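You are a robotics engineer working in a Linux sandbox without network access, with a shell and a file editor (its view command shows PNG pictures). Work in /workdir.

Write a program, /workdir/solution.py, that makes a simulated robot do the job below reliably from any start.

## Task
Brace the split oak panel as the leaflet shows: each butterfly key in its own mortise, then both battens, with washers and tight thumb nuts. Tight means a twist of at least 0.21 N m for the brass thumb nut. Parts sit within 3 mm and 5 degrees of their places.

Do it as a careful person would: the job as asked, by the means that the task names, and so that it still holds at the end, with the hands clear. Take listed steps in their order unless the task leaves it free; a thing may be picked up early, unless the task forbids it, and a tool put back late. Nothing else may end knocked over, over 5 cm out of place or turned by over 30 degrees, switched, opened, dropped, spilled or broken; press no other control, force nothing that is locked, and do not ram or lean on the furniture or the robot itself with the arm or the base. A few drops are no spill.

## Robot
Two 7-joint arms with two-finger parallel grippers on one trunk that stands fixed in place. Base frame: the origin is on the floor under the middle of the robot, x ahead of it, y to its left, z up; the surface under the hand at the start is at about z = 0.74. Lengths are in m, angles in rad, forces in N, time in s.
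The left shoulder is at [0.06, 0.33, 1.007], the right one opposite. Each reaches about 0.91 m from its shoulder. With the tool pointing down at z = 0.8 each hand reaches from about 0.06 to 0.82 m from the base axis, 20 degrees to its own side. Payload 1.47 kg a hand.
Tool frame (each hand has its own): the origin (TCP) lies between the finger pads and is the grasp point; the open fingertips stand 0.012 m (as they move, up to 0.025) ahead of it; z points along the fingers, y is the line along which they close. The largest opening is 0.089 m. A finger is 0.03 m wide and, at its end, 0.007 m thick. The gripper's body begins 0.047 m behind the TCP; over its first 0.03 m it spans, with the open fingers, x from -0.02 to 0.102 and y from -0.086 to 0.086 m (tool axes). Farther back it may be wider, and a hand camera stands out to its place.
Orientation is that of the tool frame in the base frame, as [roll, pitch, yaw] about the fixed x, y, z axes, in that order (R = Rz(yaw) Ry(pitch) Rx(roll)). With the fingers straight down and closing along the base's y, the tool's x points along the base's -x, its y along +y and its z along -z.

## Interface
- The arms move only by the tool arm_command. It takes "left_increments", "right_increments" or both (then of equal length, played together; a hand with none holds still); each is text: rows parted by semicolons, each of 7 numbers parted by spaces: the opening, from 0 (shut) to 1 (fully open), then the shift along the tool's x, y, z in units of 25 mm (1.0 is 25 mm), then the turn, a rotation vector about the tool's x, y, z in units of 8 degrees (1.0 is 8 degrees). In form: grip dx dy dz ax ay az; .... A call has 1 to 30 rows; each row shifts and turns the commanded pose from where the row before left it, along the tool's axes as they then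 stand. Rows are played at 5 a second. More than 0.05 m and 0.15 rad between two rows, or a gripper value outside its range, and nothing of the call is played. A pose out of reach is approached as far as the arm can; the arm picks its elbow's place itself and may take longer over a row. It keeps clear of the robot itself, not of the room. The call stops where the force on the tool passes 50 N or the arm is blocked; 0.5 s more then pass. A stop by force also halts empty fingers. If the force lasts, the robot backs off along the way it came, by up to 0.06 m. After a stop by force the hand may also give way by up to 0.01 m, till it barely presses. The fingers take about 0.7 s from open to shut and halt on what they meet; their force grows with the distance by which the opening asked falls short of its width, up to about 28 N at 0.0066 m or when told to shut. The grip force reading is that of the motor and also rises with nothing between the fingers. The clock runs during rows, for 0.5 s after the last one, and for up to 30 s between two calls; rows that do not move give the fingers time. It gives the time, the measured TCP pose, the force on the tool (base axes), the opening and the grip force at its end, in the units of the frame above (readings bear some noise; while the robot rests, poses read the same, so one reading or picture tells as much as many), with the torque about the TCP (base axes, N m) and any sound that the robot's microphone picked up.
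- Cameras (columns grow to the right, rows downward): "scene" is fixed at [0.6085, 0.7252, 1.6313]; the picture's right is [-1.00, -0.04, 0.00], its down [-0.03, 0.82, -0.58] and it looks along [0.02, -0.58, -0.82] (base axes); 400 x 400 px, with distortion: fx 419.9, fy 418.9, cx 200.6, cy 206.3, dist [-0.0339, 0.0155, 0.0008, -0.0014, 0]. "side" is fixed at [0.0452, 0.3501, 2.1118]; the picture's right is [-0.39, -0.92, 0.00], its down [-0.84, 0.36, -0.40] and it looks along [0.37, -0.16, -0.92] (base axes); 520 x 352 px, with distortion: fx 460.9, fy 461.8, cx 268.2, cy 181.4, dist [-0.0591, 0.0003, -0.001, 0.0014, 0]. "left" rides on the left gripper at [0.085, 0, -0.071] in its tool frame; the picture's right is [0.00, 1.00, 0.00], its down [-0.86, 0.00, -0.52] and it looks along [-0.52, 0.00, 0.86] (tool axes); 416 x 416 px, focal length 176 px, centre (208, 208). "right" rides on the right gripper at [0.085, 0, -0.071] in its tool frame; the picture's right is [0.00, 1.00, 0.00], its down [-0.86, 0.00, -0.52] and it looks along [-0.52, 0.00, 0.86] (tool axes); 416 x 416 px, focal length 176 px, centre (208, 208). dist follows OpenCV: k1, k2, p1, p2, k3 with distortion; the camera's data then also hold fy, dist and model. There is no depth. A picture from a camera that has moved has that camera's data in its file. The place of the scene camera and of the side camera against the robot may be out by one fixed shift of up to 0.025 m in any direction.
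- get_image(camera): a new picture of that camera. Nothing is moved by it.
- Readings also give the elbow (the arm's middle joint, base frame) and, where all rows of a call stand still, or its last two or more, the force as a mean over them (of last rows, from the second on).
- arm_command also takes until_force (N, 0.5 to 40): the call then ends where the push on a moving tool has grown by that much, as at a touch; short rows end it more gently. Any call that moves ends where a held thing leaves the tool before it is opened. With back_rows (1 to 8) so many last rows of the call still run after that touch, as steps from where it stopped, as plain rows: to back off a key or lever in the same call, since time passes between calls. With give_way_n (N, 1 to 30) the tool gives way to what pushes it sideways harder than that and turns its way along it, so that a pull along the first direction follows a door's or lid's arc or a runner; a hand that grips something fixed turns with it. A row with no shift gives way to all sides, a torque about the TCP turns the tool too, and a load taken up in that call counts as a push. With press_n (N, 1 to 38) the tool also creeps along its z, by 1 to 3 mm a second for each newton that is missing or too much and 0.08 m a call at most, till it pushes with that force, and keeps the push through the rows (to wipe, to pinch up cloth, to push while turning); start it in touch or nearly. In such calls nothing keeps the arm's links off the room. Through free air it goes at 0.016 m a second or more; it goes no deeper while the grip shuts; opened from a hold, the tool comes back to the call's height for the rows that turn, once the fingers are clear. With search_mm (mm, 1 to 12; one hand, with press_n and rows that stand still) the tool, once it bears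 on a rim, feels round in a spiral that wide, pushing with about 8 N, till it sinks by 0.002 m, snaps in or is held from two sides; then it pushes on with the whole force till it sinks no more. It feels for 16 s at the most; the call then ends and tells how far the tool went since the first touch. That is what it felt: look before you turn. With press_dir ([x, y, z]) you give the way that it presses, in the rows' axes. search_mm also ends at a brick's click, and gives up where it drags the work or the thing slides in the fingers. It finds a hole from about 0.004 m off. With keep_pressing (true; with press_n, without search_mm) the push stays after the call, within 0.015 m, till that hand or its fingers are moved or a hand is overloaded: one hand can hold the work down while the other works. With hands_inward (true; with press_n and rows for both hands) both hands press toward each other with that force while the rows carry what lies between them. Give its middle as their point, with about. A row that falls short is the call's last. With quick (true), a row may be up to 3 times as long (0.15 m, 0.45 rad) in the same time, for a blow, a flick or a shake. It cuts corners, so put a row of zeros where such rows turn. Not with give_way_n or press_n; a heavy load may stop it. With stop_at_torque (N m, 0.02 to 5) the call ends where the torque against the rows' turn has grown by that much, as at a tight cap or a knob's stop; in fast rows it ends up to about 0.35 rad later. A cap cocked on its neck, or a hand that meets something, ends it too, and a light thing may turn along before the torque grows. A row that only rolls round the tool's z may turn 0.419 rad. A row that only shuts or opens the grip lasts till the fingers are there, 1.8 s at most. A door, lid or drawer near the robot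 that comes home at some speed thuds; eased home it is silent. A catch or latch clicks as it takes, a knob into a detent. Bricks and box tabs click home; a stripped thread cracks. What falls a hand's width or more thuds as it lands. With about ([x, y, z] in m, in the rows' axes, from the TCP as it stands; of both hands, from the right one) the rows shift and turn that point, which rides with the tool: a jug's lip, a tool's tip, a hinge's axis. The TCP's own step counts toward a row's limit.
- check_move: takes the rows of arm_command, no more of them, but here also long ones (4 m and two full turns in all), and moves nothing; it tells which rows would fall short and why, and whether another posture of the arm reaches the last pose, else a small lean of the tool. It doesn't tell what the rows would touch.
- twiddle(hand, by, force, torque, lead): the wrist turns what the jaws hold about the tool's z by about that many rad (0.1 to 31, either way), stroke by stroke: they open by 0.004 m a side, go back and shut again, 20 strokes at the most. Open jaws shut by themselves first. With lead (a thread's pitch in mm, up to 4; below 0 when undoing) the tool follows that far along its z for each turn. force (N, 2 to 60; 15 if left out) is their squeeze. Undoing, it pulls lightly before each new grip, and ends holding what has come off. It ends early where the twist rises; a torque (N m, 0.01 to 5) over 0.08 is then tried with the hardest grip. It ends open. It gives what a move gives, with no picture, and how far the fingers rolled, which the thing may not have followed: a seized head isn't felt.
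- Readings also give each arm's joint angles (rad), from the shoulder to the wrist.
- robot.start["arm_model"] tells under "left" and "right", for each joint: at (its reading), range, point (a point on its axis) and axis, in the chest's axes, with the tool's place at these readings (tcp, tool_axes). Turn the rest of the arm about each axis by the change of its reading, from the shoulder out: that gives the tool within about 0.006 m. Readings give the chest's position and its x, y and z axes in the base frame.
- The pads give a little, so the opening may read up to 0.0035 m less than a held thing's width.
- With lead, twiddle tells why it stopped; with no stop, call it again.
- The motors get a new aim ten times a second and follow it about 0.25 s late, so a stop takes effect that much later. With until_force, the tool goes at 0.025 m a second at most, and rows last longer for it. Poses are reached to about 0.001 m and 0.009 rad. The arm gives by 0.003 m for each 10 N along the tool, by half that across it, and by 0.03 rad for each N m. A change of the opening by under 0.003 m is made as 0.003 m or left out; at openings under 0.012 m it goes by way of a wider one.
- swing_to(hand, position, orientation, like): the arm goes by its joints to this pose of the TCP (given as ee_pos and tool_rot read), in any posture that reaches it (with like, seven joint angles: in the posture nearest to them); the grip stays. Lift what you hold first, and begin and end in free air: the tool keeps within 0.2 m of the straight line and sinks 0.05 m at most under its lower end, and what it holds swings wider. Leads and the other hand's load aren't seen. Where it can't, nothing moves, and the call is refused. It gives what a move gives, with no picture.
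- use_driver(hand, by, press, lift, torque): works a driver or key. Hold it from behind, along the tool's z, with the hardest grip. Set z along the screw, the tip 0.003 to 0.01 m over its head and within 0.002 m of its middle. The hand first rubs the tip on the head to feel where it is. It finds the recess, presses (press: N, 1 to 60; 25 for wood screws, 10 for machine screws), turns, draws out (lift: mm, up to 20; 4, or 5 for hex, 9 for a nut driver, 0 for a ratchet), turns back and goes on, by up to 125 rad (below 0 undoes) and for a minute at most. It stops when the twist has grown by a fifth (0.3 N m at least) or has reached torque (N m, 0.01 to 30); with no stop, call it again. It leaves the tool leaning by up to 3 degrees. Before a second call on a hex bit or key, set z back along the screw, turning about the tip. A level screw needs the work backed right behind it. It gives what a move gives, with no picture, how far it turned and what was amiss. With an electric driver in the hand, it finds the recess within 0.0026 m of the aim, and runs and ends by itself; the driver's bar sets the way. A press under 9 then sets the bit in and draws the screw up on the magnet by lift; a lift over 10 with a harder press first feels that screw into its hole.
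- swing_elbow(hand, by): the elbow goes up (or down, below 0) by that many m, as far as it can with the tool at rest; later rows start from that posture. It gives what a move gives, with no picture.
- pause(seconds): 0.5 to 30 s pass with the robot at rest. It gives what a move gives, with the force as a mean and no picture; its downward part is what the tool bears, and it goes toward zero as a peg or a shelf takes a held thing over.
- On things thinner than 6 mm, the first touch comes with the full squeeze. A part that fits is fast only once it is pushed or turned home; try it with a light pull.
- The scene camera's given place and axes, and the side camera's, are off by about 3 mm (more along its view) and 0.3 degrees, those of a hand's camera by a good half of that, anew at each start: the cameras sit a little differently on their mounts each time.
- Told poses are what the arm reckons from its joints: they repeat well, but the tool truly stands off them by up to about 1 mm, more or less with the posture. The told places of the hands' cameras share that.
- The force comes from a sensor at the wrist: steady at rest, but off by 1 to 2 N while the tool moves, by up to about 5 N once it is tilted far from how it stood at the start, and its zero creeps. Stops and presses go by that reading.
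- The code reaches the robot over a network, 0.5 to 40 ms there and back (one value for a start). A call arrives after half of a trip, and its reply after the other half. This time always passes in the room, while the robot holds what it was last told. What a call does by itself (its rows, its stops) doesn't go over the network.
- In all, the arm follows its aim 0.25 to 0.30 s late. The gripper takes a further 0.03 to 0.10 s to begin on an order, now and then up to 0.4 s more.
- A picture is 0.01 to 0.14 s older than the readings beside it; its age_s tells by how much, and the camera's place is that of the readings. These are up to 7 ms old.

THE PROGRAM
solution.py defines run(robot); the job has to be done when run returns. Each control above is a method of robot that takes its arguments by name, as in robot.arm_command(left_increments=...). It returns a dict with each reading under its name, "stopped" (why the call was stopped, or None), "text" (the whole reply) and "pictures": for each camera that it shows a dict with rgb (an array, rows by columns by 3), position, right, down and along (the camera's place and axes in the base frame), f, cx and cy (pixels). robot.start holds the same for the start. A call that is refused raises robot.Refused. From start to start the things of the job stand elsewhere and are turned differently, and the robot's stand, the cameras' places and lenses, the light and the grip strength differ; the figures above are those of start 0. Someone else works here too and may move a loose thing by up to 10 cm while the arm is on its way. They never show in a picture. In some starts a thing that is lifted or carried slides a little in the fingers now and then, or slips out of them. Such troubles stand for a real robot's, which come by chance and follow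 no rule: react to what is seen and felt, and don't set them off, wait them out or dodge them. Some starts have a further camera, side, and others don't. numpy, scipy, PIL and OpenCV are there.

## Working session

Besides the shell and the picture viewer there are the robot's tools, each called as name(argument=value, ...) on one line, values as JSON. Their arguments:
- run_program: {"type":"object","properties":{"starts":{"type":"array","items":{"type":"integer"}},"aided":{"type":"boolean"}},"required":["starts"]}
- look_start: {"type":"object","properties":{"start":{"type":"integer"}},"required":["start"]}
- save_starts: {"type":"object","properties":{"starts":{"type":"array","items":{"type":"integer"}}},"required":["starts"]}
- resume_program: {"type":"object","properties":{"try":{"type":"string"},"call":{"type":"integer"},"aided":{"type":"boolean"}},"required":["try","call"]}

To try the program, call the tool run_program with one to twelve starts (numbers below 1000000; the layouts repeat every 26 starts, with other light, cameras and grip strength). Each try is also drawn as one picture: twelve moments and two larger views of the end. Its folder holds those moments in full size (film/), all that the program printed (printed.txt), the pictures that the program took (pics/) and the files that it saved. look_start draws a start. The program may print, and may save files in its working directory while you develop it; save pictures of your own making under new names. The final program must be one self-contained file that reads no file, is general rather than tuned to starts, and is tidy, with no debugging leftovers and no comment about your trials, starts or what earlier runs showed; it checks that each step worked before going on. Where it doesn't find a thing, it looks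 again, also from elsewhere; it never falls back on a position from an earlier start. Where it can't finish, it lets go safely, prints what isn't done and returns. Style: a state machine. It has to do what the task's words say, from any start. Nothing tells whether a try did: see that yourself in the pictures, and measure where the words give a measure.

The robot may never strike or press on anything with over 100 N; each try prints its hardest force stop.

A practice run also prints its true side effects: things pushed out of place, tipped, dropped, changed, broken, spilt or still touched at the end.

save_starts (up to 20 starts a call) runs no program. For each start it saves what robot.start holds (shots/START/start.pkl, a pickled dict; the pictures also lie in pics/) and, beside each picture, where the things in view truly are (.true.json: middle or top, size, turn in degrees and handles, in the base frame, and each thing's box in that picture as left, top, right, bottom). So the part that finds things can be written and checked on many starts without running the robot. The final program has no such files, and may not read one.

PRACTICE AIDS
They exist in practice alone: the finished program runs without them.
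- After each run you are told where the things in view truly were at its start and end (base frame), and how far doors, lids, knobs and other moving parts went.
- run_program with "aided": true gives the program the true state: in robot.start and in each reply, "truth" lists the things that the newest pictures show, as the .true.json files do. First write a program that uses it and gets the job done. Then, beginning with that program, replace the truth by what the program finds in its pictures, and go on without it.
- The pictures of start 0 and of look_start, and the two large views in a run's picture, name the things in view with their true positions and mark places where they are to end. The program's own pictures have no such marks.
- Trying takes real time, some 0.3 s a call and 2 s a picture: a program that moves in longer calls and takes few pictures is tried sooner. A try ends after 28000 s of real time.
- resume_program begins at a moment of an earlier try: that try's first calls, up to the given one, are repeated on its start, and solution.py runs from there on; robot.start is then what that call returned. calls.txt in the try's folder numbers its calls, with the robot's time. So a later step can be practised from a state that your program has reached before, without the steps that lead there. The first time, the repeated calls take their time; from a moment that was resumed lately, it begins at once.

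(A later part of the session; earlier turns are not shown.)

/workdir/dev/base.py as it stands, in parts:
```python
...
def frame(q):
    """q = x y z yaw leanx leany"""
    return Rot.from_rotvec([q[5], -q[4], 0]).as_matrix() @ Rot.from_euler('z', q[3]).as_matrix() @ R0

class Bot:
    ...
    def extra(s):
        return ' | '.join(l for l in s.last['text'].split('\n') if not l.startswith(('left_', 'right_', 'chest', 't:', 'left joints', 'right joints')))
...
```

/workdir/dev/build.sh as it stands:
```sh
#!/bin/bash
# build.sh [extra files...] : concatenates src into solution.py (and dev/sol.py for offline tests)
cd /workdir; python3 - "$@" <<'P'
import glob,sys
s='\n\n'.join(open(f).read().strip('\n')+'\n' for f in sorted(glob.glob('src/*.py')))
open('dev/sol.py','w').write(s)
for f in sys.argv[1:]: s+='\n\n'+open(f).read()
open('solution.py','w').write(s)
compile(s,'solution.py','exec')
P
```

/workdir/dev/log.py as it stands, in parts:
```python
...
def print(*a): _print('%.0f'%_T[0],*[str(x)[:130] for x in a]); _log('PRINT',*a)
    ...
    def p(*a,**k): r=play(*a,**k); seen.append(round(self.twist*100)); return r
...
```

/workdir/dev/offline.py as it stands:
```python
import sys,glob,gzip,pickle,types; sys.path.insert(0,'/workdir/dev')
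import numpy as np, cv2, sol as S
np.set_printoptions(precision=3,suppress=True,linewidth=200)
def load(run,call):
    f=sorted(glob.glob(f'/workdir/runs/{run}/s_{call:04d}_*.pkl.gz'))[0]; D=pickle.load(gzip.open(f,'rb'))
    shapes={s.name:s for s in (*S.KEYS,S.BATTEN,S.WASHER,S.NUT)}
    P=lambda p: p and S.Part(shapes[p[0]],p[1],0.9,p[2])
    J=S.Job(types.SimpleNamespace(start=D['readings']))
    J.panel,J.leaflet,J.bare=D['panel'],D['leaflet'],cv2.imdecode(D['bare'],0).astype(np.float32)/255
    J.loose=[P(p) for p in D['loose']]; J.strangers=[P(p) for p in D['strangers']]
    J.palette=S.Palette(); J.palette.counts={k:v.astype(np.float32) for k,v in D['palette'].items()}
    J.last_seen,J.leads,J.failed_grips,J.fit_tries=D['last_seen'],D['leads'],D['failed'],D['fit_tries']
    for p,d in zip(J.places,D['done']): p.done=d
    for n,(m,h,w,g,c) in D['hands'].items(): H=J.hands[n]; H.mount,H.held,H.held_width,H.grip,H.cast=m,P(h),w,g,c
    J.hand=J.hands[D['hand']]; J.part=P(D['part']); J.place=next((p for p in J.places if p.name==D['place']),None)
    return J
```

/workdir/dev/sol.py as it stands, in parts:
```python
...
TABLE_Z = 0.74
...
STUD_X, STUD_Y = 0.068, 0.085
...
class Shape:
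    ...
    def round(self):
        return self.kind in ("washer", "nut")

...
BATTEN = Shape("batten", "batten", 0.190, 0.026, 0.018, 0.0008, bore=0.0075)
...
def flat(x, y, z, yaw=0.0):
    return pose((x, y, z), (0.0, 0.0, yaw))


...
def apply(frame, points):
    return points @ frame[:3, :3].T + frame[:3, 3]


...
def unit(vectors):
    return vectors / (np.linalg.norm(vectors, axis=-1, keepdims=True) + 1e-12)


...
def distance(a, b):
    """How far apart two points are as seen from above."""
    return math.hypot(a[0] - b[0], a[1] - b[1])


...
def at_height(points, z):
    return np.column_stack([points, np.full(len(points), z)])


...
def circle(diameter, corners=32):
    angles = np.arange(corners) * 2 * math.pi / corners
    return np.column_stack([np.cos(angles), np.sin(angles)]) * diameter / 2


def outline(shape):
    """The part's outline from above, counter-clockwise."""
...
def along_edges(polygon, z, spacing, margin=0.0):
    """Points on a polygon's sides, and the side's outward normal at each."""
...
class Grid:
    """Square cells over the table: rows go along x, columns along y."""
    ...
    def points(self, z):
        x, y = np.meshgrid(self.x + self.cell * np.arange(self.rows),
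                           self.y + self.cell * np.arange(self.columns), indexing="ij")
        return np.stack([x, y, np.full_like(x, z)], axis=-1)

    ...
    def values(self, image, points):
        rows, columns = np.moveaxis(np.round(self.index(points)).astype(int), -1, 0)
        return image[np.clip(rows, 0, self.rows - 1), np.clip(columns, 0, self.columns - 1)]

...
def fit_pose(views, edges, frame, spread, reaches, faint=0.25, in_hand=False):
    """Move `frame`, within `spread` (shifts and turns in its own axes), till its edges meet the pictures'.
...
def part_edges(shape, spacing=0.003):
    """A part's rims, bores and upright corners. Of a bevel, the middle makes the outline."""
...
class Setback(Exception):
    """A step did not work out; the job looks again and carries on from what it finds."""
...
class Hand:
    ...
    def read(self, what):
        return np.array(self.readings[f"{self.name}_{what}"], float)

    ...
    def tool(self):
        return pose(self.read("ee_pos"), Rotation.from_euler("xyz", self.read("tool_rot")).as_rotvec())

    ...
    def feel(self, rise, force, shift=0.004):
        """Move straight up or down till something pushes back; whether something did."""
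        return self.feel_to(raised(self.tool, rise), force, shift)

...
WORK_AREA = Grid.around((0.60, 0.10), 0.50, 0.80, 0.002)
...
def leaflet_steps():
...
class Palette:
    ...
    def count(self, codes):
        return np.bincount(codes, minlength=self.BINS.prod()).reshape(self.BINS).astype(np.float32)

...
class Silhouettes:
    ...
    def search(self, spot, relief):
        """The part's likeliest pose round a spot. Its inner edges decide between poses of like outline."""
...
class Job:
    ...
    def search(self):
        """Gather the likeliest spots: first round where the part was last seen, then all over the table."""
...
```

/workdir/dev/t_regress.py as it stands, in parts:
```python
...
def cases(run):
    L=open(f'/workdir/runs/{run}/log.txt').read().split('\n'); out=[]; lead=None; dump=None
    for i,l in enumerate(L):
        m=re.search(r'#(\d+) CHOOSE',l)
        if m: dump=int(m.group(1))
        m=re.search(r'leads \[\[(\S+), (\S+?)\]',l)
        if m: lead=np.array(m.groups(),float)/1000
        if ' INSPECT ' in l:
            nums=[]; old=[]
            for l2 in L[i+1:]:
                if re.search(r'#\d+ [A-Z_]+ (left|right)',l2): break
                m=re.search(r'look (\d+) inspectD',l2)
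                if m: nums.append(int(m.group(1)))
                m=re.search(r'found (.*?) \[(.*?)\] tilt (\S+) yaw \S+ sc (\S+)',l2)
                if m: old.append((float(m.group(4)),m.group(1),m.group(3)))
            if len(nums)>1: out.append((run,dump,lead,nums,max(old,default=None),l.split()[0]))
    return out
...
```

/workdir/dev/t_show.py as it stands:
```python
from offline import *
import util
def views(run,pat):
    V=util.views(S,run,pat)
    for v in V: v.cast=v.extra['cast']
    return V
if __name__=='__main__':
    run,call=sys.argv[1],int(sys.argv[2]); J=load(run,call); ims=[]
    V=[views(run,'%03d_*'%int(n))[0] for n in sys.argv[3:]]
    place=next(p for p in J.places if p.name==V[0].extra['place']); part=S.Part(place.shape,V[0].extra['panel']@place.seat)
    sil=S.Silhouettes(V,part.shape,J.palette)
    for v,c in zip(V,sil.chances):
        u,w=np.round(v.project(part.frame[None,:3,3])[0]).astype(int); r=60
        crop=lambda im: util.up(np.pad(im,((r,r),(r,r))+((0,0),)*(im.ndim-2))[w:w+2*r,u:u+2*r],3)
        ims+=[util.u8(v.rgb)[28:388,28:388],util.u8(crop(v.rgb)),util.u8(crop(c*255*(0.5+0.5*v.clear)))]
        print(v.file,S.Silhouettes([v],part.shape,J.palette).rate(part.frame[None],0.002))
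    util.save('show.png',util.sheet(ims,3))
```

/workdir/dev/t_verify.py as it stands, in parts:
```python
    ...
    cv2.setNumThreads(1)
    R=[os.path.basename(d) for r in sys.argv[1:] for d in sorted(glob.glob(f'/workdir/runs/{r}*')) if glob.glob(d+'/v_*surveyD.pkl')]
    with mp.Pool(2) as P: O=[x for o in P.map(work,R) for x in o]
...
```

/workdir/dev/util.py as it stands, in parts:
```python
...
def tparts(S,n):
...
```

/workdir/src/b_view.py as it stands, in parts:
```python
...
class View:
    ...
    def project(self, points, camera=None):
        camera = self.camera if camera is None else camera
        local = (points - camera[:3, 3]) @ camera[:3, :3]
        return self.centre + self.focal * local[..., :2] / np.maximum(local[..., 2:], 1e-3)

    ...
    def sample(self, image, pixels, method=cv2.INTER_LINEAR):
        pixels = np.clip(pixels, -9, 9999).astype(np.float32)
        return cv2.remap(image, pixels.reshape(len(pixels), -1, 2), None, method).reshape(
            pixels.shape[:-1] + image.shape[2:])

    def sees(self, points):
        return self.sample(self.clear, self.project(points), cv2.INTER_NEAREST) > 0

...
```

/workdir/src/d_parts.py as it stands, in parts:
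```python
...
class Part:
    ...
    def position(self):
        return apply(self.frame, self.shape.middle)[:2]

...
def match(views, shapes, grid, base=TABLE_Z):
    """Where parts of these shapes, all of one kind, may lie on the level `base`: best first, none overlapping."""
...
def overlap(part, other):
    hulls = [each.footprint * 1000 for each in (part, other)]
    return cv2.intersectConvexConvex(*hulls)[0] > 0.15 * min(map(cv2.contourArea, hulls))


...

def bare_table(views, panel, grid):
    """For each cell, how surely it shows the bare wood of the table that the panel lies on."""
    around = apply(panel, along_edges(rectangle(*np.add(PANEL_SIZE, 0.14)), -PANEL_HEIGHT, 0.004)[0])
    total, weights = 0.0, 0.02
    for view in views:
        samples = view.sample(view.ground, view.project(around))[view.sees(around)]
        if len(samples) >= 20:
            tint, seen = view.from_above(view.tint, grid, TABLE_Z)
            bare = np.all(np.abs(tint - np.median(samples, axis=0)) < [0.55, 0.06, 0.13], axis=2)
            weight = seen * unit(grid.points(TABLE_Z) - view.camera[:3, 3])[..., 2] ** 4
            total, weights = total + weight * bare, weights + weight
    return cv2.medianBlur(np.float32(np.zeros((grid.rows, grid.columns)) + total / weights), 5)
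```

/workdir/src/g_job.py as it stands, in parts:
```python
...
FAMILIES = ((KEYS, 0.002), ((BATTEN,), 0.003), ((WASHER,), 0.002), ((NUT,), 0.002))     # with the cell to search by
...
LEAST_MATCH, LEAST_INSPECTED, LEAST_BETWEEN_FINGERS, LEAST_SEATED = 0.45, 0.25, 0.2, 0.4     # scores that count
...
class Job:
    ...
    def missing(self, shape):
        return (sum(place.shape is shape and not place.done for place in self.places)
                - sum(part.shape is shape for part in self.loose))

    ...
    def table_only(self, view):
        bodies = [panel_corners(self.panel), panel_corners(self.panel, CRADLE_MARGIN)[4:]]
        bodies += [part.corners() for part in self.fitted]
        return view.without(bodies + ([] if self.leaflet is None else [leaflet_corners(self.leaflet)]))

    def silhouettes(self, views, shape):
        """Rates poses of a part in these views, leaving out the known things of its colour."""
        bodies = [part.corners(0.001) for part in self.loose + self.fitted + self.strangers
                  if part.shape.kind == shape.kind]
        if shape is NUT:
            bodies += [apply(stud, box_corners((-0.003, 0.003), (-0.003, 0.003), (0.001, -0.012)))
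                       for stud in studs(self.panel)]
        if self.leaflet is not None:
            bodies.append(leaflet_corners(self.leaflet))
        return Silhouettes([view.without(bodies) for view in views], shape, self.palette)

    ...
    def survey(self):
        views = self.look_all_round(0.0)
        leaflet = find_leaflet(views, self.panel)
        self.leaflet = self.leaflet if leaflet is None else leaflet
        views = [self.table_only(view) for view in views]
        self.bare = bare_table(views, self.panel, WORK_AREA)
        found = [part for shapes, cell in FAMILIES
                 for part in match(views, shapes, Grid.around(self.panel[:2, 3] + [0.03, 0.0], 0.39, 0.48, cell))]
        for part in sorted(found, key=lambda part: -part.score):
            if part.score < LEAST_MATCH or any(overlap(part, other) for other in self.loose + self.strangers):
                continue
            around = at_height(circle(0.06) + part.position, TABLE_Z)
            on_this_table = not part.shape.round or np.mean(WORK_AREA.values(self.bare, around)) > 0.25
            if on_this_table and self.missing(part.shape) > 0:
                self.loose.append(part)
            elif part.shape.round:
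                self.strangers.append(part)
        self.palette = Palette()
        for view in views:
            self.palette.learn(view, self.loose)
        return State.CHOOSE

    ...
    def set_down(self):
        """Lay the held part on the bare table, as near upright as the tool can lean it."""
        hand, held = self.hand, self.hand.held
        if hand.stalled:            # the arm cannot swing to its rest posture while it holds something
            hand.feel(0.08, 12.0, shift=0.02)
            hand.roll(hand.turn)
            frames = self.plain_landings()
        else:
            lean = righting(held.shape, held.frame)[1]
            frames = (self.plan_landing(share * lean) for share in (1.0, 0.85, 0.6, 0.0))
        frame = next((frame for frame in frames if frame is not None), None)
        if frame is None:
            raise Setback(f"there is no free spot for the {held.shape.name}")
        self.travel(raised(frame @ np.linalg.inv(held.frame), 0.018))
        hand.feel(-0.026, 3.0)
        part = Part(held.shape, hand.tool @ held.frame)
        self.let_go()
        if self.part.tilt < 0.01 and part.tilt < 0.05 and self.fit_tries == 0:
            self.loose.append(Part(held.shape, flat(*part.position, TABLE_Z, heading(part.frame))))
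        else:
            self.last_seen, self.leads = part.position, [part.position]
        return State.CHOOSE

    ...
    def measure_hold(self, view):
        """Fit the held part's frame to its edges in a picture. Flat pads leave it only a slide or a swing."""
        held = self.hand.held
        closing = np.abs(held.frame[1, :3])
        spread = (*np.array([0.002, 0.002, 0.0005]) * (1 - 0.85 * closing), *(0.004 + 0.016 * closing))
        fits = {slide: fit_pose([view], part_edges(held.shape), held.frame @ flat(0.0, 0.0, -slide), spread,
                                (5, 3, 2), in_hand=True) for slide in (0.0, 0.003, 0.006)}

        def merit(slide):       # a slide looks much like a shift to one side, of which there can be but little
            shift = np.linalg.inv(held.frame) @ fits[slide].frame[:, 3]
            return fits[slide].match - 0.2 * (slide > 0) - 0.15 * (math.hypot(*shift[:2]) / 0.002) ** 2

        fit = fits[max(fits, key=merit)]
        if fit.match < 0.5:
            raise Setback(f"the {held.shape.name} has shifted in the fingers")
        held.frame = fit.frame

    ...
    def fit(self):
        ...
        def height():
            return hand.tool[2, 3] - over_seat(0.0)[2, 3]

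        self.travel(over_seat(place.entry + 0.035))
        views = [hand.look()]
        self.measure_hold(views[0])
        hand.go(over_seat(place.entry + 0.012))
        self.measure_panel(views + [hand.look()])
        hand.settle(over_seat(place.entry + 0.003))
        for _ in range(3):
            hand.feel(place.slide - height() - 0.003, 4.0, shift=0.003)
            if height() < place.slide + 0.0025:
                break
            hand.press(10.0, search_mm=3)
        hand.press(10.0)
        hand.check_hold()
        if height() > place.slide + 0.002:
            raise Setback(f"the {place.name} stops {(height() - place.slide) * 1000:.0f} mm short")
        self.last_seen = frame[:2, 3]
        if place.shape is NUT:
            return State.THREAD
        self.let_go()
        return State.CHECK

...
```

```bash
cd /workdir && python3 - <<'P'
import pickle,numpy as np,glob,re
O=[o for o in pickle.load(open('/tmp/verify.pkl','rb')) if 'key' in o[1]]
for name,f in (('score',lambda o:o[5]),('s*(1+r)/2',lambda o:o[5]*(1+o[7])/2),('s*sqrt r',lambda o:o[5]*o[7]**.5),('s*r',lambda o:o[5]*o[7]),('s*sqrt(m r)',lambda o:o[5]*(o[6]*o[7])**.5)):
    T=sorted(f(o) for o in O if o[3]); F=sorted(f(o) for o in O if not o[3])
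    print(name,np.round(T[:6],2),np.round(F[-6:],2))
print([o[:9] for o in sorted((o for o in O if o[3]),key=lambda o:o[7])[:5]])
print([o[:9] for o in sorted((o for o in O if not o[3]),key=lambda o:-o[7]*o[5])[:5]])
S={};H={}
for f in glob.glob('runs/0[12][5-9]*/log.txt')+glob.glob('runs/021*/log.txt'):
    L=open(f).read().split('\n')
    for i,l in enumerate(L):
        m=re.search(r"sight (.*?) \('([\d.]+)'",l)
        if m: S.setdefault(m.group(1).split()[-1],[]).append((float(m.group(2)),f[5:17]))
        m=re.search(r"shows ([\d.]+) (.*?) \[.* (\S+)\s*\] truth",l)
        if m and float(m.group(3))<760: H.setdefault(m.group(2).split()[-1],[]).append((float(m.group(1)),f[5:17]))
for D in (S,H):
    for k,v in D.items(): print(k,len(v),sorted(v)[:9])
P
```

```text
score [0.54 0.56 0.63 0.65 0.65 0.66] [0.56 0.56 0.57 0.57 0.57 0.58]
s*(1+r)/2 [0.5  0.55 0.56 0.58 0.58 0.6 ] [0.43 0.43 0.44 0.44 0.44 0.44]
s*sqrt r [0.5  0.53 0.54 0.54 0.55 0.57] [0.41 0.41 0.42 0.42 0.42 0.42]
s*r [0.36 0.37 0.38 0.4  0.41 0.42] [0.33 0.33 0.33 0.34 0.36 0.36]
s*sqrt(m r) [0.46 0.46 0.46 0.48 0.49 0.5 ] [0.28 0.28 0.28 0.29 0.29 0.29]
[('021_start115', 'extra large key', [0.491, -0.116], True, 0.001, 0.79, 0.95, 0.47, 2), ('027_start122', 'extra large key', [0.516, -0.215], True, 0.0, 0.76, 0.76, 0.48, 2), ('019_start37', 'extra large key', [0.491, -0.116], True, 0.001, 0.81, 0.93, 0.49, 2), ('027_start120', 'extra large key', [0.553, -0.211], True, 0.001, 0.77, 0.72, 0.5, 3), ('021_start109', 'extra large key', [0.496, -0.306], True, 0.0, 0.8, 0.76, 0.51, 2)]
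[('027_start124', 'small key', [0.212, -0.187], False, 0.227, 0.46, 0.41, 0.79, 1), ('027_start123', 'small key', [0.213, -0.19], False, 0.15, 0.48, 0.5, 0.74, 1), ('019_start29', 'small key', [0.212, -0.138], False, 0.289, 0.46, 0.39, 0.74, 1), ('019_start34', 'small key', [0.212, -0.186], False, 0.23, 0.42, 0.45, 0.79, 1), ('019_start40', 'small key', [0.212, -0.237], False, 0.176, 0.36, 0.26, 0.92, 2)]
key 402 [(0.27, '015_start12/'), (0.47, '015_start11/'), (0.48, '015_start11/'), (0.48, '015_start11/'), (0.48, '015_start4/l'), (0.49, '015_start11/'), (0.49, '015_start11/'), (0.49, '027_start127'), (0.5, '015_start11/')]
batten 161 [(0.7, '016_start6/l'), (0.72, '017_start2/l'), (0.75, '017_start2/l'), (0.75, '021_start110'), (0.77, '015_start4/l'), (0.77, '015_start6/l'), (0.77, '016_start4/l'), (0.78, '016_start6/l'), (0.78, '027_start122')]
washer 277 [(0.91, '015_start3/l'), (0.93, '027_start116'), (0.94, '015_start5/l'), (0.94, '015_start6/l'), (0.94, '016_start13/'), (0.94, '019_start38/'), (0.95, '015_start10/'), (0.95, '015_start13/'), (0.95, '015_start3/l')]
nut 273 [(0.57, '016_start7/l'), (0.68, '027_start126'), (0.75, '015_start13/'), (0.76, '015_start3/l'), (0.79, '016_start7/l'), (0.83, '015_start13/'), (0.83, '015_start3/l'), (0.83, '015_start3/l'), (0.84, '015_start3/l')]
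key 185 [(0.02, '019_start34/'), (0.03, '021_start105'), (0.06, '027_start121'), (0.21, '027_start127'), (0.28, '017_start9/l'), (0.29, '021_start109'), (0.34, '021_start114'), (0.35, '019_start34/'), (0.38, '021_start115')]
batten 78 [(0.57, '027_start120'), (0.58, '019_start40/'), (0.58, '027_start123'), (0.59, '017_start2/l'), (0.59, '019_start39/'), (0.59, '021_start115'), (0.59, '027_start116'), (0.6, '027_start121'), (0.61, '017_start9/l')]
washer 169 [(0.36, '019_start38/'), (0.38, '027_start124'), (0.4, '019_start39/'), (0.43, '027_start118'), (0.44, '027_start127'), (0.47, '019_start29/'), (0.47, '021_start112'), (0.48, '019_start39/'), (0.48, '021_start114')]
nut 171 [(0.0, '021_start114'), (0.36, '019_start38/'), (0.37, '027_start119'), (0.51, '021_start111'), (0.53, '021_start115'), (0.55, '021_start112'), (0.57, '027_start125'), (0.59, '019_start33/'), (0.65, '027_start119')]
```

```bash
cd /workdir/dev && cat > t_cross.py <<'P'
from t_show import *
import os,re,math,multiprocessing as mp
from dataclasses import replace
def cases(run):
    L=open(f'/workdir/runs/{run}/log.txt').read().split('\n')
    for i,l in enumerate(L):
        if re.search(r'#\d+ FIT ',l):
            n=z=None; ok=''
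            for l2 in L[i+1:]:
                if re.search(r'#\d+ [A-Z_]+ (left|right)',l2): break
                m=re.search(r'look (\d+) fit',l2)
                if m and n is None: n=int(m.group(1))
                m=re.search(r"\{'press_n': 10.0\} pos \[(.*?)\]",l2)
                if m: z=float(m.group(1).split()[2])
                if 'PRINT' in l2: ok=l2.split('fit:')[-1]
            if n is not None: yield run,n,z,ok
def work(c):
    run,n,z,ok=c; v=views(run,'%03d_*'%n)[0]; name,F=v.extra['held']
    shape=next(s for s in (*S.KEYS,S.BATTEN,S.WASHER,S.NUT) if s.name==name)
    place=next(p for st in S.leaflet_steps() for p in st if p.name==v.extra['place'])
    closing=np.abs(F[1,:3]); spread=(*np.array([0.002,0.002,0.0005])*(1-0.85*closing),*(0.004+0.016*closing))
    E=S.part_edges(shape); k=np.abs(S.unit(np.cross(E.normals,E.others))[:,0])<.7
    C=replace(E,points=E.points[k],normals=E.normals[k],others=E.others[k],creases=E.creases[k]); out=[]
    for slide in (0,.0015,.003,.0045,.006):
        f=S.fit_pose([v],E,F@S.flat(0,0,-slide),spread,(5,3,2),in_hand=True)
        c=S.fit_pose([v],C,f.frame,spread,(),in_hand=True)
        sh=np.linalg.inv(F)@f.frame[:,3]
        short=None if z is None else z-1000*((v.extra['panel']@place.seat@np.linalg.inv(f.frame))[2,3]+place.slide)
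        out.append((f.match,c.match,*(sh[:3]*1000),short if short is not None else np.nan))
    return run,n,shape.kind,ok,np.array(out)
if __name__=='__main__':
    cv2.setNumThreads(1)
    C=[c for r in sys.argv[1:] for d in sorted(glob.glob(f'/workdir/runs/{r}*')) for c in cases(os.path.basename(d))]
    with mp.Pool(2) as P: O=P.map(work,C)
    pickle.dump(O,open('/tmp/cross.pkl','wb'))
P
time python3 t_cross.py 017 019 021 027; python3 - <<'P'
import pickle,numpy as np
np.set_printoptions(precision=2,suppress=True,linewidth=220)
O=pickle.load(open('/tmp/cross.pkl','rb'))
sl=np.array([0,1.5,3,4.5,6])
def pick(a,idx,pen):
    m=a[:,0]-pen*(sl>0)-0.15*(np.hypot(a[:,2],a[:,3])/2)**2
    return max(idx,key=lambda i:m[i])
for kind in('batten','key','washer','nut'):
    R=[o for o in O if o[2]==kind]; print(kind,len(R))
    for idx,pen in(((0,2,4),.2),((0,1,2,3,4),.2),((0,1,2,3,4),.1),((0,1,2,3,4),.05)):
        s=np.array([o[4][pick(o[4],idx,pen)][5] for o in R]); s=s[np.abs(s)<8]
        print('  ',idx,pen,'short',np.percentile(s,[0,2,10,50,90,98,100]),'n slid',sum(pick(o[4],idx,pen)>0 for o in R))
    c=sorted((round(o[4][pick(o[4],(0,2,4),.2)][1],2),round(o[4][pick(o[4],(0,2,4),.2)][0],2),o[0][:3]+o[0][9:],o[1],o[3][-22:]) for o in R)
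    print('   cross',[tuple(float(x) if isinstance(x,np.floating) else x for x in t) for t in c[:10]])
P
```

```text
batten 84
   (0, 2, 4) 0.2 short [-2.53 -1.99 -0.5   0.81  1.73  2.35  3.17] n slid 0
   (0, 1, 2, 3, 4) 0.2 short [-2.53 -1.99 -0.5   0.81  1.73  2.35  3.17] n slid 0
   (0, 1, 2, 3, 4) 0.1 short [-2.53 -1.99 -0.5   0.81  1.65  2.35  3.17] n slid 2
   (0, 1, 2, 3, 4) 0.05 short [-2.98 -2.53 -0.5   0.79  1.57  2.35  3.17] n slid 8
   cross [(0.08, 0.56, '027119', 70, 'tten stops 28 mm short'), (0.23, 0.79, '0171', 70, ''), (0.31, 0.81, '01940', 49, ''), (0.41, 0.29, '027119', 64, 'shifted in the fingers'), (0.42, 0.82, '0174', 73, ''), (0.42, 0.82, '027119', 80, 'atten stops 2 mm short'), (0.42, 0.82, '027122', 43, ''), (0.5, 0.59, '027121', 52, ''), (0.5, 0.83, '01926', 47, ''), (0.5, 0.84, '027124', 49, '')]
key 159
   (0, 2, 4) 0.2 short [-4.74 -3.08 -2.1  -0.85  0.15  0.99  5.39] n slid 1
   (0, 1, 2, 3, 4) 0.2 short [-4.74 -3.08 -2.1  -0.85  0.15  0.99  5.39] n slid 1
   (0, 1, 2, 3, 4) 0.1 short [-4.74 -3.08 -2.1  -0.95  0.07  0.85  5.39] n slid 5
   (0, 1, 2, 3, 4) 0.05 short [-4.74 -3.47 -2.19 -0.97  0.07  0.5   5.39] n slid 12
   cross [(0.0, 0.75, '021111', 37, ''), (0.33, 0.87, '021113', 31, ''), (0.5, 0.58, '01926', 25, ''), (0.5, 0.67, '021114', 37, ''), (0.5, 0.71, '01937', 47, ''), (0.5, 0.75, '027121', 25, ''), (0.5, 0.79, '021113', 25, ''), (0.57, 0.81, '021106', 25, ''), (0.67, 0.61, '021105', 38, ''), (0.67, 0.9, '027121', 31, '')]
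washer 152
   (0, 2, 4) 0.2 short [-2.31 -2.07 -1.65 -0.61  0.5   1.07  3.23] n slid 0
   (0, 1, 2, 3, 4) 0.2 short [-2.31 -2.07 -1.65 -0.61  0.5   1.07  3.23] n slid 0
   (0, 1, 2, 3, 4) 0.1 short [-2.73 -2.11 -1.7  -0.64  0.5   1.07  3.23] n slid 3
   (0, 1, 2, 3, 4) 0.05 short [-3.3  -2.29 -1.7  -0.65  0.43  0.92  3.23] n slid 7
   cross [(0.54, 0.56, '021104', 63, ''), (0.55, 0.74, '01932', 106, ''), (0.56, 0.68, '027126', 65, ''), (0.57, 0.71, '0171', 94, ''), (0.58, 0.62, '027117', 86, ''), (0.58, 0.67, '01931', 55, ''), (0.59, 0.64, '01926', 79, ''), (0.59, 0.65, '027120', 63, ''), (0.62, 0.66, '01934', 71, ''), (0.62, 0.69, '01937', 71, '')]
nut 149
   (0, 2, 4) 0.2 short [-6.69 -4.13 -2.66 -1.26  0.06  0.46  1.5 ] n slid 1
   (0, 1, 2, 3, 4) 0.2 short [-6.69 -4.13 -2.66 -1.26  0.06  0.46  1.5 ] n slid 1
   (0, 1, 2, 3, 4) 0.1 short [-6.69 -4.13 -2.66 -1.26  0.06  0.46  1.5 ] n slid 1
   (0, 1, 2, 3, 4) 0.05 short [-6.69 -4.34 -2.69 -1.26  0.06  0.47  1.5 ] n slid 4
   cross [(0.33, 0.56, '027119', 159, ''), (0.36, 0.57, '01940', 99, ''), (0.38, 0.58, '021108', 85, ''), (0.45, 0.62, '01938', 95, ''), (0.5, 0.59, '021115', 93, ''), (0.5, 0.69, '021110', 81, ''), (0.52, 0.46, '021112', 91, 'shifted in the fingers'), (0.52, 0.52, '0171', 132, ''), (0.52, 0.57, '0179', 161, ''), (0.52, 0.57, '027119', 169, '')]
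real	0m26.239s
user	0m49.457s
sys	0m1.461s
```

```bash
cd /workdir/dev && cat > t_cross2.py <<'P'
from t_cross import *
def work2(c):
    run,n,z,ok=c; v=views(run,'%03d_*'%n)[0]; name,F=v.extra['held']
    if name!='batten': return None
    shape=S.BATTEN
    closing=np.abs(F[1,:3]); spread=(*np.array([0.002,0.002,0.0005])*(1-0.85*closing),*(0.004+0.016*closing))
    E=S.part_edges(shape); k=np.abs(S.unit(np.cross(E.normals,E.others))[:,0])<.7
    C=replace(E,points=E.points[k],normals=E.normals[k],others=E.others[k],creases=E.creases[k]); out=[]
    for dx in (0,.006,-.006,.015,-.015,.05,-.05):
        f=S.fit_pose([v],E,F@S.flat(dx,0,0),spread,(5,3,2),in_hand=True)
        out.append([f.match,(np.linalg.inv(F)@f.frame)[0,3]*1000]+[S.fit_pose([v],C,f.frame,spread,(),faint=ft,in_hand=True).match for ft in(.25,.6,1,1.5)])
    return run,n,ok,np.array(out)
if __name__=='__main__':
    cv2.setNumThreads(1); np.set_printoptions(precision=2)
    C=[c for r in sys.argv[1:] for d in sorted(glob.glob(f'/workdir/runs/{r}*')) for c in cases(os.path.basename(d))]
    with mp.Pool(2) as P: O=[o for o in P.map(work2,C) if o]
    bad=lambda o:o[0]=='027_start119' and o[1] in(62,64,70,72)
    for o in O:
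        if bad(o): print(o[:3],o[3][0])
    A=np.array([o[3] for o in O if not bad(o)])
    for k,n in enumerate(('all','dx','.25','.6','1','1.5')):
        W=A[:,1:][np.abs(A[:,1:,1]-A[:,:1,1])>2]
        print(n,'good',np.percentile(A[:,0,k],[0,2,5,10,50]),'wrong',np.percentile(W[:,k],[50,90,95,99,100]))
P
python3 t_cross2.py 017 019 021 027
```

```text
('027_start119', 62, ' the second batten stops 2 mm short') [0.69 0.08 0.59 0.47 0.18 0.06]
('027_start119', 64, ' the batten has shifted in the fingers') [0.29 0.42 0.41 0.29 0.18 0.18]
('027_start119', 70, ' the second batten stops 28 mm short') [ 0.56 -1.45  0.08  0.08  0.08  0.08]
('027_start119', 72, ' the batten has shifted in the fingers') [ 0.38 -0.05  0.62  0.46  0.35  0.35]
all good [0.59 0.72 0.73 0.75 0.87] wrong [0.7  0.8  0.84 0.89 0.91]
dx good [-1.79 -1.49 -1.31 -1.06  0.09] wrong [-0.21 49.69 50.88 51.69 52.32]
.25 good [0.23 0.37 0.42 0.5  0.77] wrong [0.35 0.58 0.65 0.77 0.81]
.6 good [0.23 0.37 0.42 0.5  0.77] wrong [0.15 0.38 0.42 0.52 0.69]
1 good [0.23 0.37 0.42 0.5  0.77] wrong [0.08 0.35 0.42 0.5  0.65]
1.5 good [0.23 0.37 0.42 0.5  0.77] wrong [0.08 0.35 0.42 0.5  0.54]
```

```bash
cd /workdir/dev && sed -n 1,72p ../src/b_view.py && cat > t_cross3.py <<'P'
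from t_cross import *
def bore_error(view, frame):
    xs = np.arange(-0.085, 0.085, 0.001)
    lines = S.apply(frame, np.array([[[x, y, S.BATTEN.height] for y in (-0.007, 0.0, 0.007)] for x in xs]))
    left, middle, right = view.sample(view.tint[..., 0], view.project(lines)).T
    dark = S.gaussian_filter((np.minimum(left, right) - middle) * view.sees(lines).all(axis=1), 2.0)
    return abs(xs[np.argmax(dark)]) - S.STUD_X, dark.max()
def work2(c):
    run,n,z,ok=c; v=views(run,'%03d_*'%n)[0]; name,F=v.extra['held']
    if name!='batten': return None
    return run,n,ok,np.array([bore_error(v,v.tool@F@S.flat(dx,0,0)) for dx in (0,.006,-.006,.015,-.015,.05,-.05)])*[1000,1]
if __name__=='__main__':
    cv2.setNumThreads(1); np.set_printoptions(precision=2)
    C=[c for r in sys.argv[1:] for d in sorted(glob.glob(f'/workdir/runs/{r}*')) for c in cases(os.path.basename(d))]
    with mp.Pool(2) as P: O=[o for o in P.map(work2,C) if o]
    bad=lambda o:o[0]=='027_start119' and o[1] in(62,64,70,72)
    for o in O:
        if bad(o) or abs(o[3][0,0])>2.5: print(o[:3],o[3][0])
    A=np.array([o[3] for o in O if not bad(o)])
    print('good',np.percentile(A[:,0,0],[0,2,10,50,90,98,100]),np.percentile(A[:,0,1],[0,2,10,50]),'wrong passes',(np.abs(A[:,1:,0])<4.1).mean(axis=0))
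P
python3 t_cross3.py 015 017 019 021 027
```

```text
# --------------------------------------------------------------------------- pictures

CAMERA_MOUNT = np.array([[0.0, -0.8558, -0.5173, 0.085],      # a hand camera in its tool frame
                         [1.0, 0.0, 0.0, 0.0],
                         [0.0, -0.5173, 0.8558, -0.071],
                         [0.0, 0.0, 0.0, 1.0]])
GRIPPER_BODY_ROW = 340      # below this row a hand camera sees only its own gripper
TINTS = np.array([[1 / 3, 1, 0.5], [1 / 3, -1, 0.5], [1 / 3, 0, -1]], np.float32)  # light, red, yellow


class View:
    """A picture from a hand camera, with the tool's pose at that moment."""

    def __init__(self, picture, tool, opening, mount=CAMERA_MOUNT, cast=0.0):
        self.rgb = np.asarray(picture["rgb"], np.float32)
        self.focal = picture["f"]
        self.centre = np.array([picture["cx"], picture["cy"]]) - 0.5
        self.tool, self.opening, self.mount = tool, opening, mount
        self.cast = cast        # the tint that the oak has in this camera
        self.tint = np.log(cv2.GaussianBlur(self.rgb, (0, 0), 0.6) + 6.0) @ TINTS
        self.clear = np.zeros(self.rgb.shape[:2], np.uint8)
        self.clear[2:GRIPPER_BODY_ROW, 2:-2] = 1
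        for block in finger_blocks(opening):
            self.hide(apply(tool, block))

    @property
    def camera(self):
        return self.tool @ self.mount

    @cached_property
    def ground(self):
        """The prevailing tint round each pixel. Hidden pixels go alternately high and low, so they cancel."""
        scale, offset = np.float32([40, 250, 120]), np.float32([0, 100, 90])
        code = np.clip(self.tint * scale + offset, 1, 254).astype(np.uint8)
        rows, columns = np.nonzero(self.clear == 0)
        code[rows, columns] = ((rows + columns) % 2 * 255)[:, None]
        return (cv2.medianBlur(code, 81) + np.float32(0.5) - offset) / scale

    def project(self, points, camera=None):
        camera = self.camera if camera is None else camera
        local = (points - camera[:3, 3]) @ camera[:3, :3]
        return self.centre + self.focal * local[..., :2] / np.maximum(local[..., 2:], 1e-3)

    def hide(self, points):
        """Rule out the pixels covered by a convex thing with these corners."""
        pixels = np.clip(self.project(points), -3000, 3000)
        cv2.fillConvexPoly(self.clear, cv2.convexHull(np.round(pixels).astype(np.int32)), 0)

    def without(self, bodies):
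        """The same view with these convex things ruled out."""
        other = copy.copy(self)
        other.clear = self.clear.copy()
        other.__dict__.pop("ground", None)
        for corners in bodies:
            other.hide(corners)
        return other

    def sample(self, image, pixels, method=cv2.INTER_LINEAR):
        pixels = np.clip(pixels, -9, 9999).astype(np.float32)
        return cv2.remap(image, pixels.reshape(len(pixels), -1, 2), None, method).reshape(
            pixels.shape[:-1] + image.shape[2:])

    def sees(self, points):
        return self.sample(self.clear, self.project(points), cv2.INTER_NEAREST) > 0

    def from_above(self, image, grid, z):
        """An image laid on the level plane z, cell by cell, and which of the cells are in view."""
        pixels = self.project(grid.points(z))
        return self.sample(image, pixels), self.sample(self.clear, pixels, cv2.INTER_NEAREST) > 0


@dataclass(frozen=True)multiprocessing.pool.RemoteTraceback: 
"""
Traceback (most recent call last):
  File "/workdir/dev/t_cross3.py", line 9, in work2
    run,n,z,ok=c; v=views(run,'%03d_*'%n)[0]; name,F=v.extra['held']
                    ~~~~~^^^^^^^^^^^^^^^^
  File "/workdir/dev/t_show.py", line 5, in views
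    for v in V: v.cast=v.extra['cast']
                       ~~~~~~~^^^^^^^^
KeyError: 'cast'
"""

The above exception was the direct cause of the following exception:

Traceback (most recent call last):
  File "/workdir/dev/t_cross3.py", line 15, in <module>
    with mp.Pool(2) as P: O=[o for o in P.map(work2,C) if o]
                                        ~~~~~^^^^^^^^^
KeyError: 'cast'
```

```bash
cd /workdir/dev && python3 t_cross3.py 017 019 021 027 2>&1 | tail -20
```

```text
('019_start26', 45, ' the second batten stops 3 mm short') [-5.    1.39]
('019_start31', 49, '') [-3.    1.14]
('019_start34', 65, '') [3.   1.19]
('019_start36', 49, '') [-5.    1.69]
('019_start37', 59, '') [-3.    1.34]
('019_start38', 51, '') [3.   1.76]
('019_start40', 43, '') [3.   1.71]
('021_start107', 45, '') [-3.    1.13]
('027_start119', 62, ' the second batten stops 2 mm short') [-51.     1.55]
('027_start119', 64, ' the batten has shifted in the fingers') [-42.     1.56]
('027_start119', 70, ' the second batten stops 28 mm short') [7.   1.66]
('027_start119', 72, ' the batten has shifted in the fingers') [-12.     1.51]
('027_start119', 78, ' the second batten stops 2 mm short') [-5.    1.84]
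('027_start119', 80, ' the second batten stops 2 mm short') [-4.    1.83]
('027_start122', 43, '') [-4.    1.74]
('027_start123', 52, ' the second batten stops 2 mm short') [-5.    1.52]
('027_start123', 54, '') [-4.    1.52]
good [-5.  -5.  -3.  -0.5  2.   3.   3. ] [1.08 1.11 1.28 1.52] wrong passes [0.12 0.23 0.   0.   0.   0.  ]
```

```bash
cd /workdir && python3 - <<'P'
def sub(f,a,b):
    s=open(f).read(); assert s.count(a)==1,(f,a,s.count(a)); open(f,'w').write(s.replace(a,b))
g='src/g_job.py'
sub(g,'''        found = [part for shapes, cell in FAMILIES
                 for part in match(views, shapes, Grid.around(self.panel[:2, 3] + [0.03, 0.0], 0.39, 0.48, cell))]
        for part in sorted(found, key=lambda part: -part.score):
            if part.score < LEAST_MATCH or any(overlap(part, other) for other in self.loose + self.strangers):
                continue
            around = at_height(circle(0.06) + part.position, TABLE_Z)
            on_this_table = not part.shape.round or np.mean(WORK_AREA.values(self.bare, around)) > 0.25
            if on_this_table and self.missing(part.shape) > 0:
''','''        found = [part for shapes, cell in FAMILIES
                 for part in match(views, shapes, Grid.around(self.panel[:2, 3] + [0.03, 0.0], 0.39, 0.48, cell))]
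        for part in sorted(found, key=self.credit, reverse=True):
            if part.score < LEAST_MATCH or any(overlap(part, other) for other in self.loose + self.strangers):
                continue
            if self.credit(part) > LEAST_MATCH and self.missing(part.shape) > 0:
''')
sub(g,'''    def silhouettes(self, views, shape):''','''    def credit(self, part):
        """A part's score, less for what round it is not this table's bare wood: other work lies close by."""
        rim, outward = along_edges(outline(part.shape), 0.0, 0.004)
        return part.score * math.sqrt(WORK_AREA.values(self.bare, apply(part.frame, rim + 0.012 * outward)).mean())

    def silhouettes(self, views, shape):''')
sub(g,'''        if fit.match < 0.5:
            raise Setback(f"the {held.shape.name} has shifted in the fingers")''','''        if fit.match < 0.5 or (held.shape is BATTEN and bore_error(view, view.tool @ fit.frame) > 0.0055):
            raise Setback(f"the {held.shape.name} has shifted in the fingers")''')
sub(g,'''        for _ in range(3):
            hand.feel(place.slide - height() - 0.003, 4.0, shift=0.003)
            if height() < place.slide + 0.0025:
''','''        home = place.slide + (0.004 if place.shape is BATTEN else 0.002)    # a batten may have sagged in the fingers
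        for _ in range(3):
            hand.feel(place.slide - height() - 0.003, 4.0, shift=0.003)
            if height() < home + 0.0005:
''')
sub(g,"        if height() > place.slide + 0.002:","        if height() > home:")
sub(g,"        if self.part.tilt < 0.01 and part.tilt < 0.05 and self.fit_tries == 0:","        if not self.part.inspected and part.tilt < 0.05 and self.fit_tries == 0:")
sub('src/d_parts.py','''def bare_table(views, panel, grid):''','''def bore_error(view, frame):
    """How far along a batten in this frame the darkest spot of its top lies from one of its holes."""
    along = np.arange(-0.085, 0.085, 0.001)
    lines = apply(frame, np.array([[[x, y, BATTEN.height] for y in (-0.007, 0.0, 0.007)] for x in along]))
    left, middle, right = view.sample(view.tint[..., 0], view.project(lines)).T
    darkness = gaussian_filter((np.minimum(left, right) - middle) * view.sees(lines).all(axis=1), 2.0)
    return abs(abs(along[darkness.argmax()]) - STUD_X)


def bare_table(views, panel, grid):''')
P
dev/build.sh dev/log.py; cd dev; cat > t_credit.py <<'P'
from t_cross import *
def work3(run):
    n=int(run.split('start')[1]); f=sorted(glob.glob(f'/workdir/runs/{run}/s_*choose*'))[0]; J=load(run,int(os.path.basename(f)[2:6]))
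    V=[J.table_only(v) for v in views(run,'*surveyD')]; T=util.tparts(S,n); out=[]
    for shapes,cell in S.FAMILIES:
        for p in S.match(V,shapes,S.Grid.around(J.panel[:2,3]+[.03,0],.39,.48,cell)):
            true=any(s is p.shape and S.distance(f[:3,3],p.position)<.008 for s,f in T)
            out.append((p.shape.kind,true,round(J.credit(p),2),run,p.position.round(2).tolist()))
    return out
def work4(c):
    run,n,z,ok=c; v=views(run,'%03d_*'%n)[0]; name,F=v.extra['held']
    if name!='batten': return None
    J=S.Job.__new__(S.Job); J.hand=types.SimpleNamespace(held=S.Part(S.BATTEN,F))
    try: J.measure_hold(v); return run,n,round(S.bore_error(v,v.tool@J.hand.held.frame)*1000)
    except S.Setback: return run,n,99
if __name__=='__main__':
    cv2.setNumThreads(1)
    R=[os.path.basename(d) for r in sys.argv[1:] for d in sorted(glob.glob(f'/workdir/runs/{r}*')) if glob.glob(d+'/v_*surveyD.pkl')]
    with mp.Pool(2) as P:
        O=[x for o in P.map(work3,R) for x in o]
        B=[o for o in P.map(work4,[c for r in R for c in cases(r)]) if o]
    for k in('key','batten','washer','nut'): print(k,'true',sorted(o[2] for o in O if o[0]==k and o[1])[:6],'false',sorted(o[2:] for o in O if o[0]==k and not o[1])[-3:])
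    print(sorted(B,key=lambda o:-o[2])[:12])
P
python3 t_credit.py 017 019 021 027
```

```text
key true [np.float32(0.51), np.float32(0.53), np.float32(0.55), np.float32(0.55), np.float32(0.56), np.float32(0.57)] false [(np.float32(0.42), '027_start127', [0.5, 0.59]), (np.float32(0.43), '027_start123', [0.21, -0.19]), (np.float32(0.43), '027_start124', [0.21, -0.19])]
batten true [np.float32(0.57), np.float32(0.59), np.float32(0.59), np.float32(0.62), np.float32(0.63), np.float32(0.65)] false [(np.float32(0.21), '027_start121', [0.56, 0.54]), (np.float32(0.21), '027_start124', [0.56, 0.54]), (np.float32(0.24), '027_start122', [0.75, 0.59])]
washer true [np.float32(0.77), np.float32(0.78), np.float32(0.8), np.float32(0.81), np.float32(0.83), np.float32(0.83)] false [(np.float32(0.33), '027_start126', [0.75, 0.51]), (np.float32(0.38), '021_start105', [0.42, 0.43]), (np.float32(0.39), '019_start32', [0.4, -0.01])]
nut true [np.float32(0.67), np.float32(0.68), np.float32(0.68), np.float32(0.68), np.float32(0.69), np.float32(0.72)] false [(np.float32(0.44), '019_start29', [0.75, 0.56]), (np.float32(0.45), '021_start111', [0.75, 0.41]), (np.float32(0.45), '027_start121', [0.75, 0.51])]
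[('019_start26', 45, 99), ('019_start36', 49, 99), ('027_start119', 62, 99), ('027_start119', 64, 99), ('027_start119', 72, 99), ('027_start123', 52, 99), ('027_start123', 54, 99), ('027_start119', 70, 5), ('027_start119', 78, 5), ('027_start119', 80, 5), ('017_start4', 73, 4), ('027_start122', 43, 4)]
```

```bash
cd /workdir && python3 - <<'P'
def sub(f,a,b):
    s=open(f).read(); assert s.count(a)==1,(f,a,s.count(a)); open(f,'w').write(s.replace(a,b))
sub('src/g_job.py',"bore_error(view, view.tool @ fit.frame) > 0.0055","bore_error(view, view.tool @ held.frame) > 0.008")
P
dev/build.sh dev/log.py; cd dev; python3 - <<'P'
from t_credit import *
R=[os.path.basename(d) for r in ('017','019','021','027') for d in sorted(glob.glob(f'/workdir/runs/{r}*'))]
print([o for c in (c for r in R for c in cases(r)) if (o:=work4(c)) and o[2]==99])
P
cd ..; for r in runs/027_start1*; do echo $r $(grep -c MISS $r/log.txt) $(grep -c "PROOF True" $r/log.txt) $(grep -c "PROOF False" $r/log.txt) flips $(grep SWING $r/log.txt | python3 -c "
import sys,re,ast
n=0
for l in sys.stdin:
    a=ast.literal_eval(re.search(r'\[.*?\]',l).group(0)); n+=abs(a[4])>1.5
print(n)") cpu $(grep CPU $r/log.txt | awk '{print $4}' | xargs); done; dev/lg 027_start119 1040 1260 | grep -E "found|grip|landing|PRINT" | cut -c1-170
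```

```text
[('027_start119', 62, 99), ('027_start119', 64, 99), ('027_start119', 72, 99)]
runs/027_start116 0 4 0 flips 0 cpu
runs/027_start117 1 4 0 flips 0 cpu
runs/027_start118 1 4 0 flips 0 cpu
runs/027_start119 3 4 0 flips 0 cpu
runs/027_start120 0 4 0 flips 0 cpu
runs/027_start121 0 4 0 flips 0 cpu
runs/027_start122 0 4 0 flips 0 cpu
runs/027_start123 2 4 0 flips 0 cpu
runs/027_start124 0 4 0 flips 0 cpu
runs/027_start125 0 4 0 flips 0 cpu
runs/027_start126 0 4 0 flips 0 cpu
runs/027_start127 0 4 0 flips 0 cpu
1063.9 #630   found thumb nut [331.3  78.8 748. ] tilt 0 yaw -6 sc 0.66 truth []
1077.3 #635   grip thumb nut [331.3  78.8 748. ] tilt 0 yaw -6 sc 0.66 l w28 t0.00 r0.00 skew0.00 u-0 d6.5 o18 c0.03 thumb nut on the near stud of the second batten
1222.8 #728   grip thumb nut [727.2  58.7 748. ] tilt 0 yaw 0 sc 0.90 l w28 t0.14 r-0.00 skew0.00 u-0 d4.4 o18 c0.32 thumb nut on the near stud of the first batten
```

View /workdir/runs/027_start119/film.png

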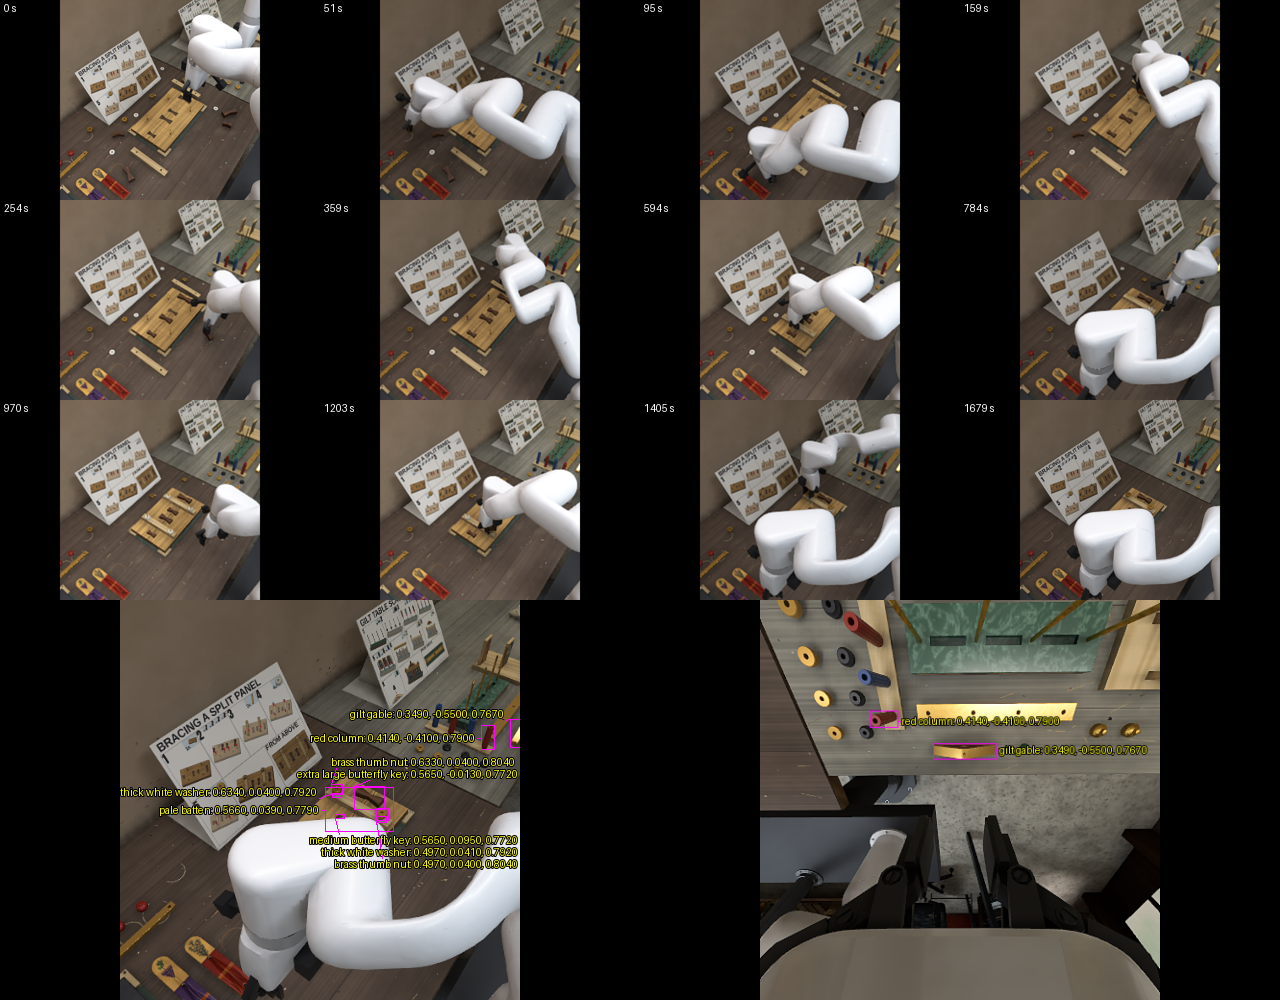

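```bash
cd /workdir && cp -r src bak/src_028
grep -c . solution.py; tail -3 solution.py | cut -c1-100
```

```text
1800
def _logged_landing(self,lean):
    r=_plan_landing(self,lean); _log('  landing lean',np.round(lean,2).tolist(),r is not None and _p
Job.plan_landing=_logged_landing
```

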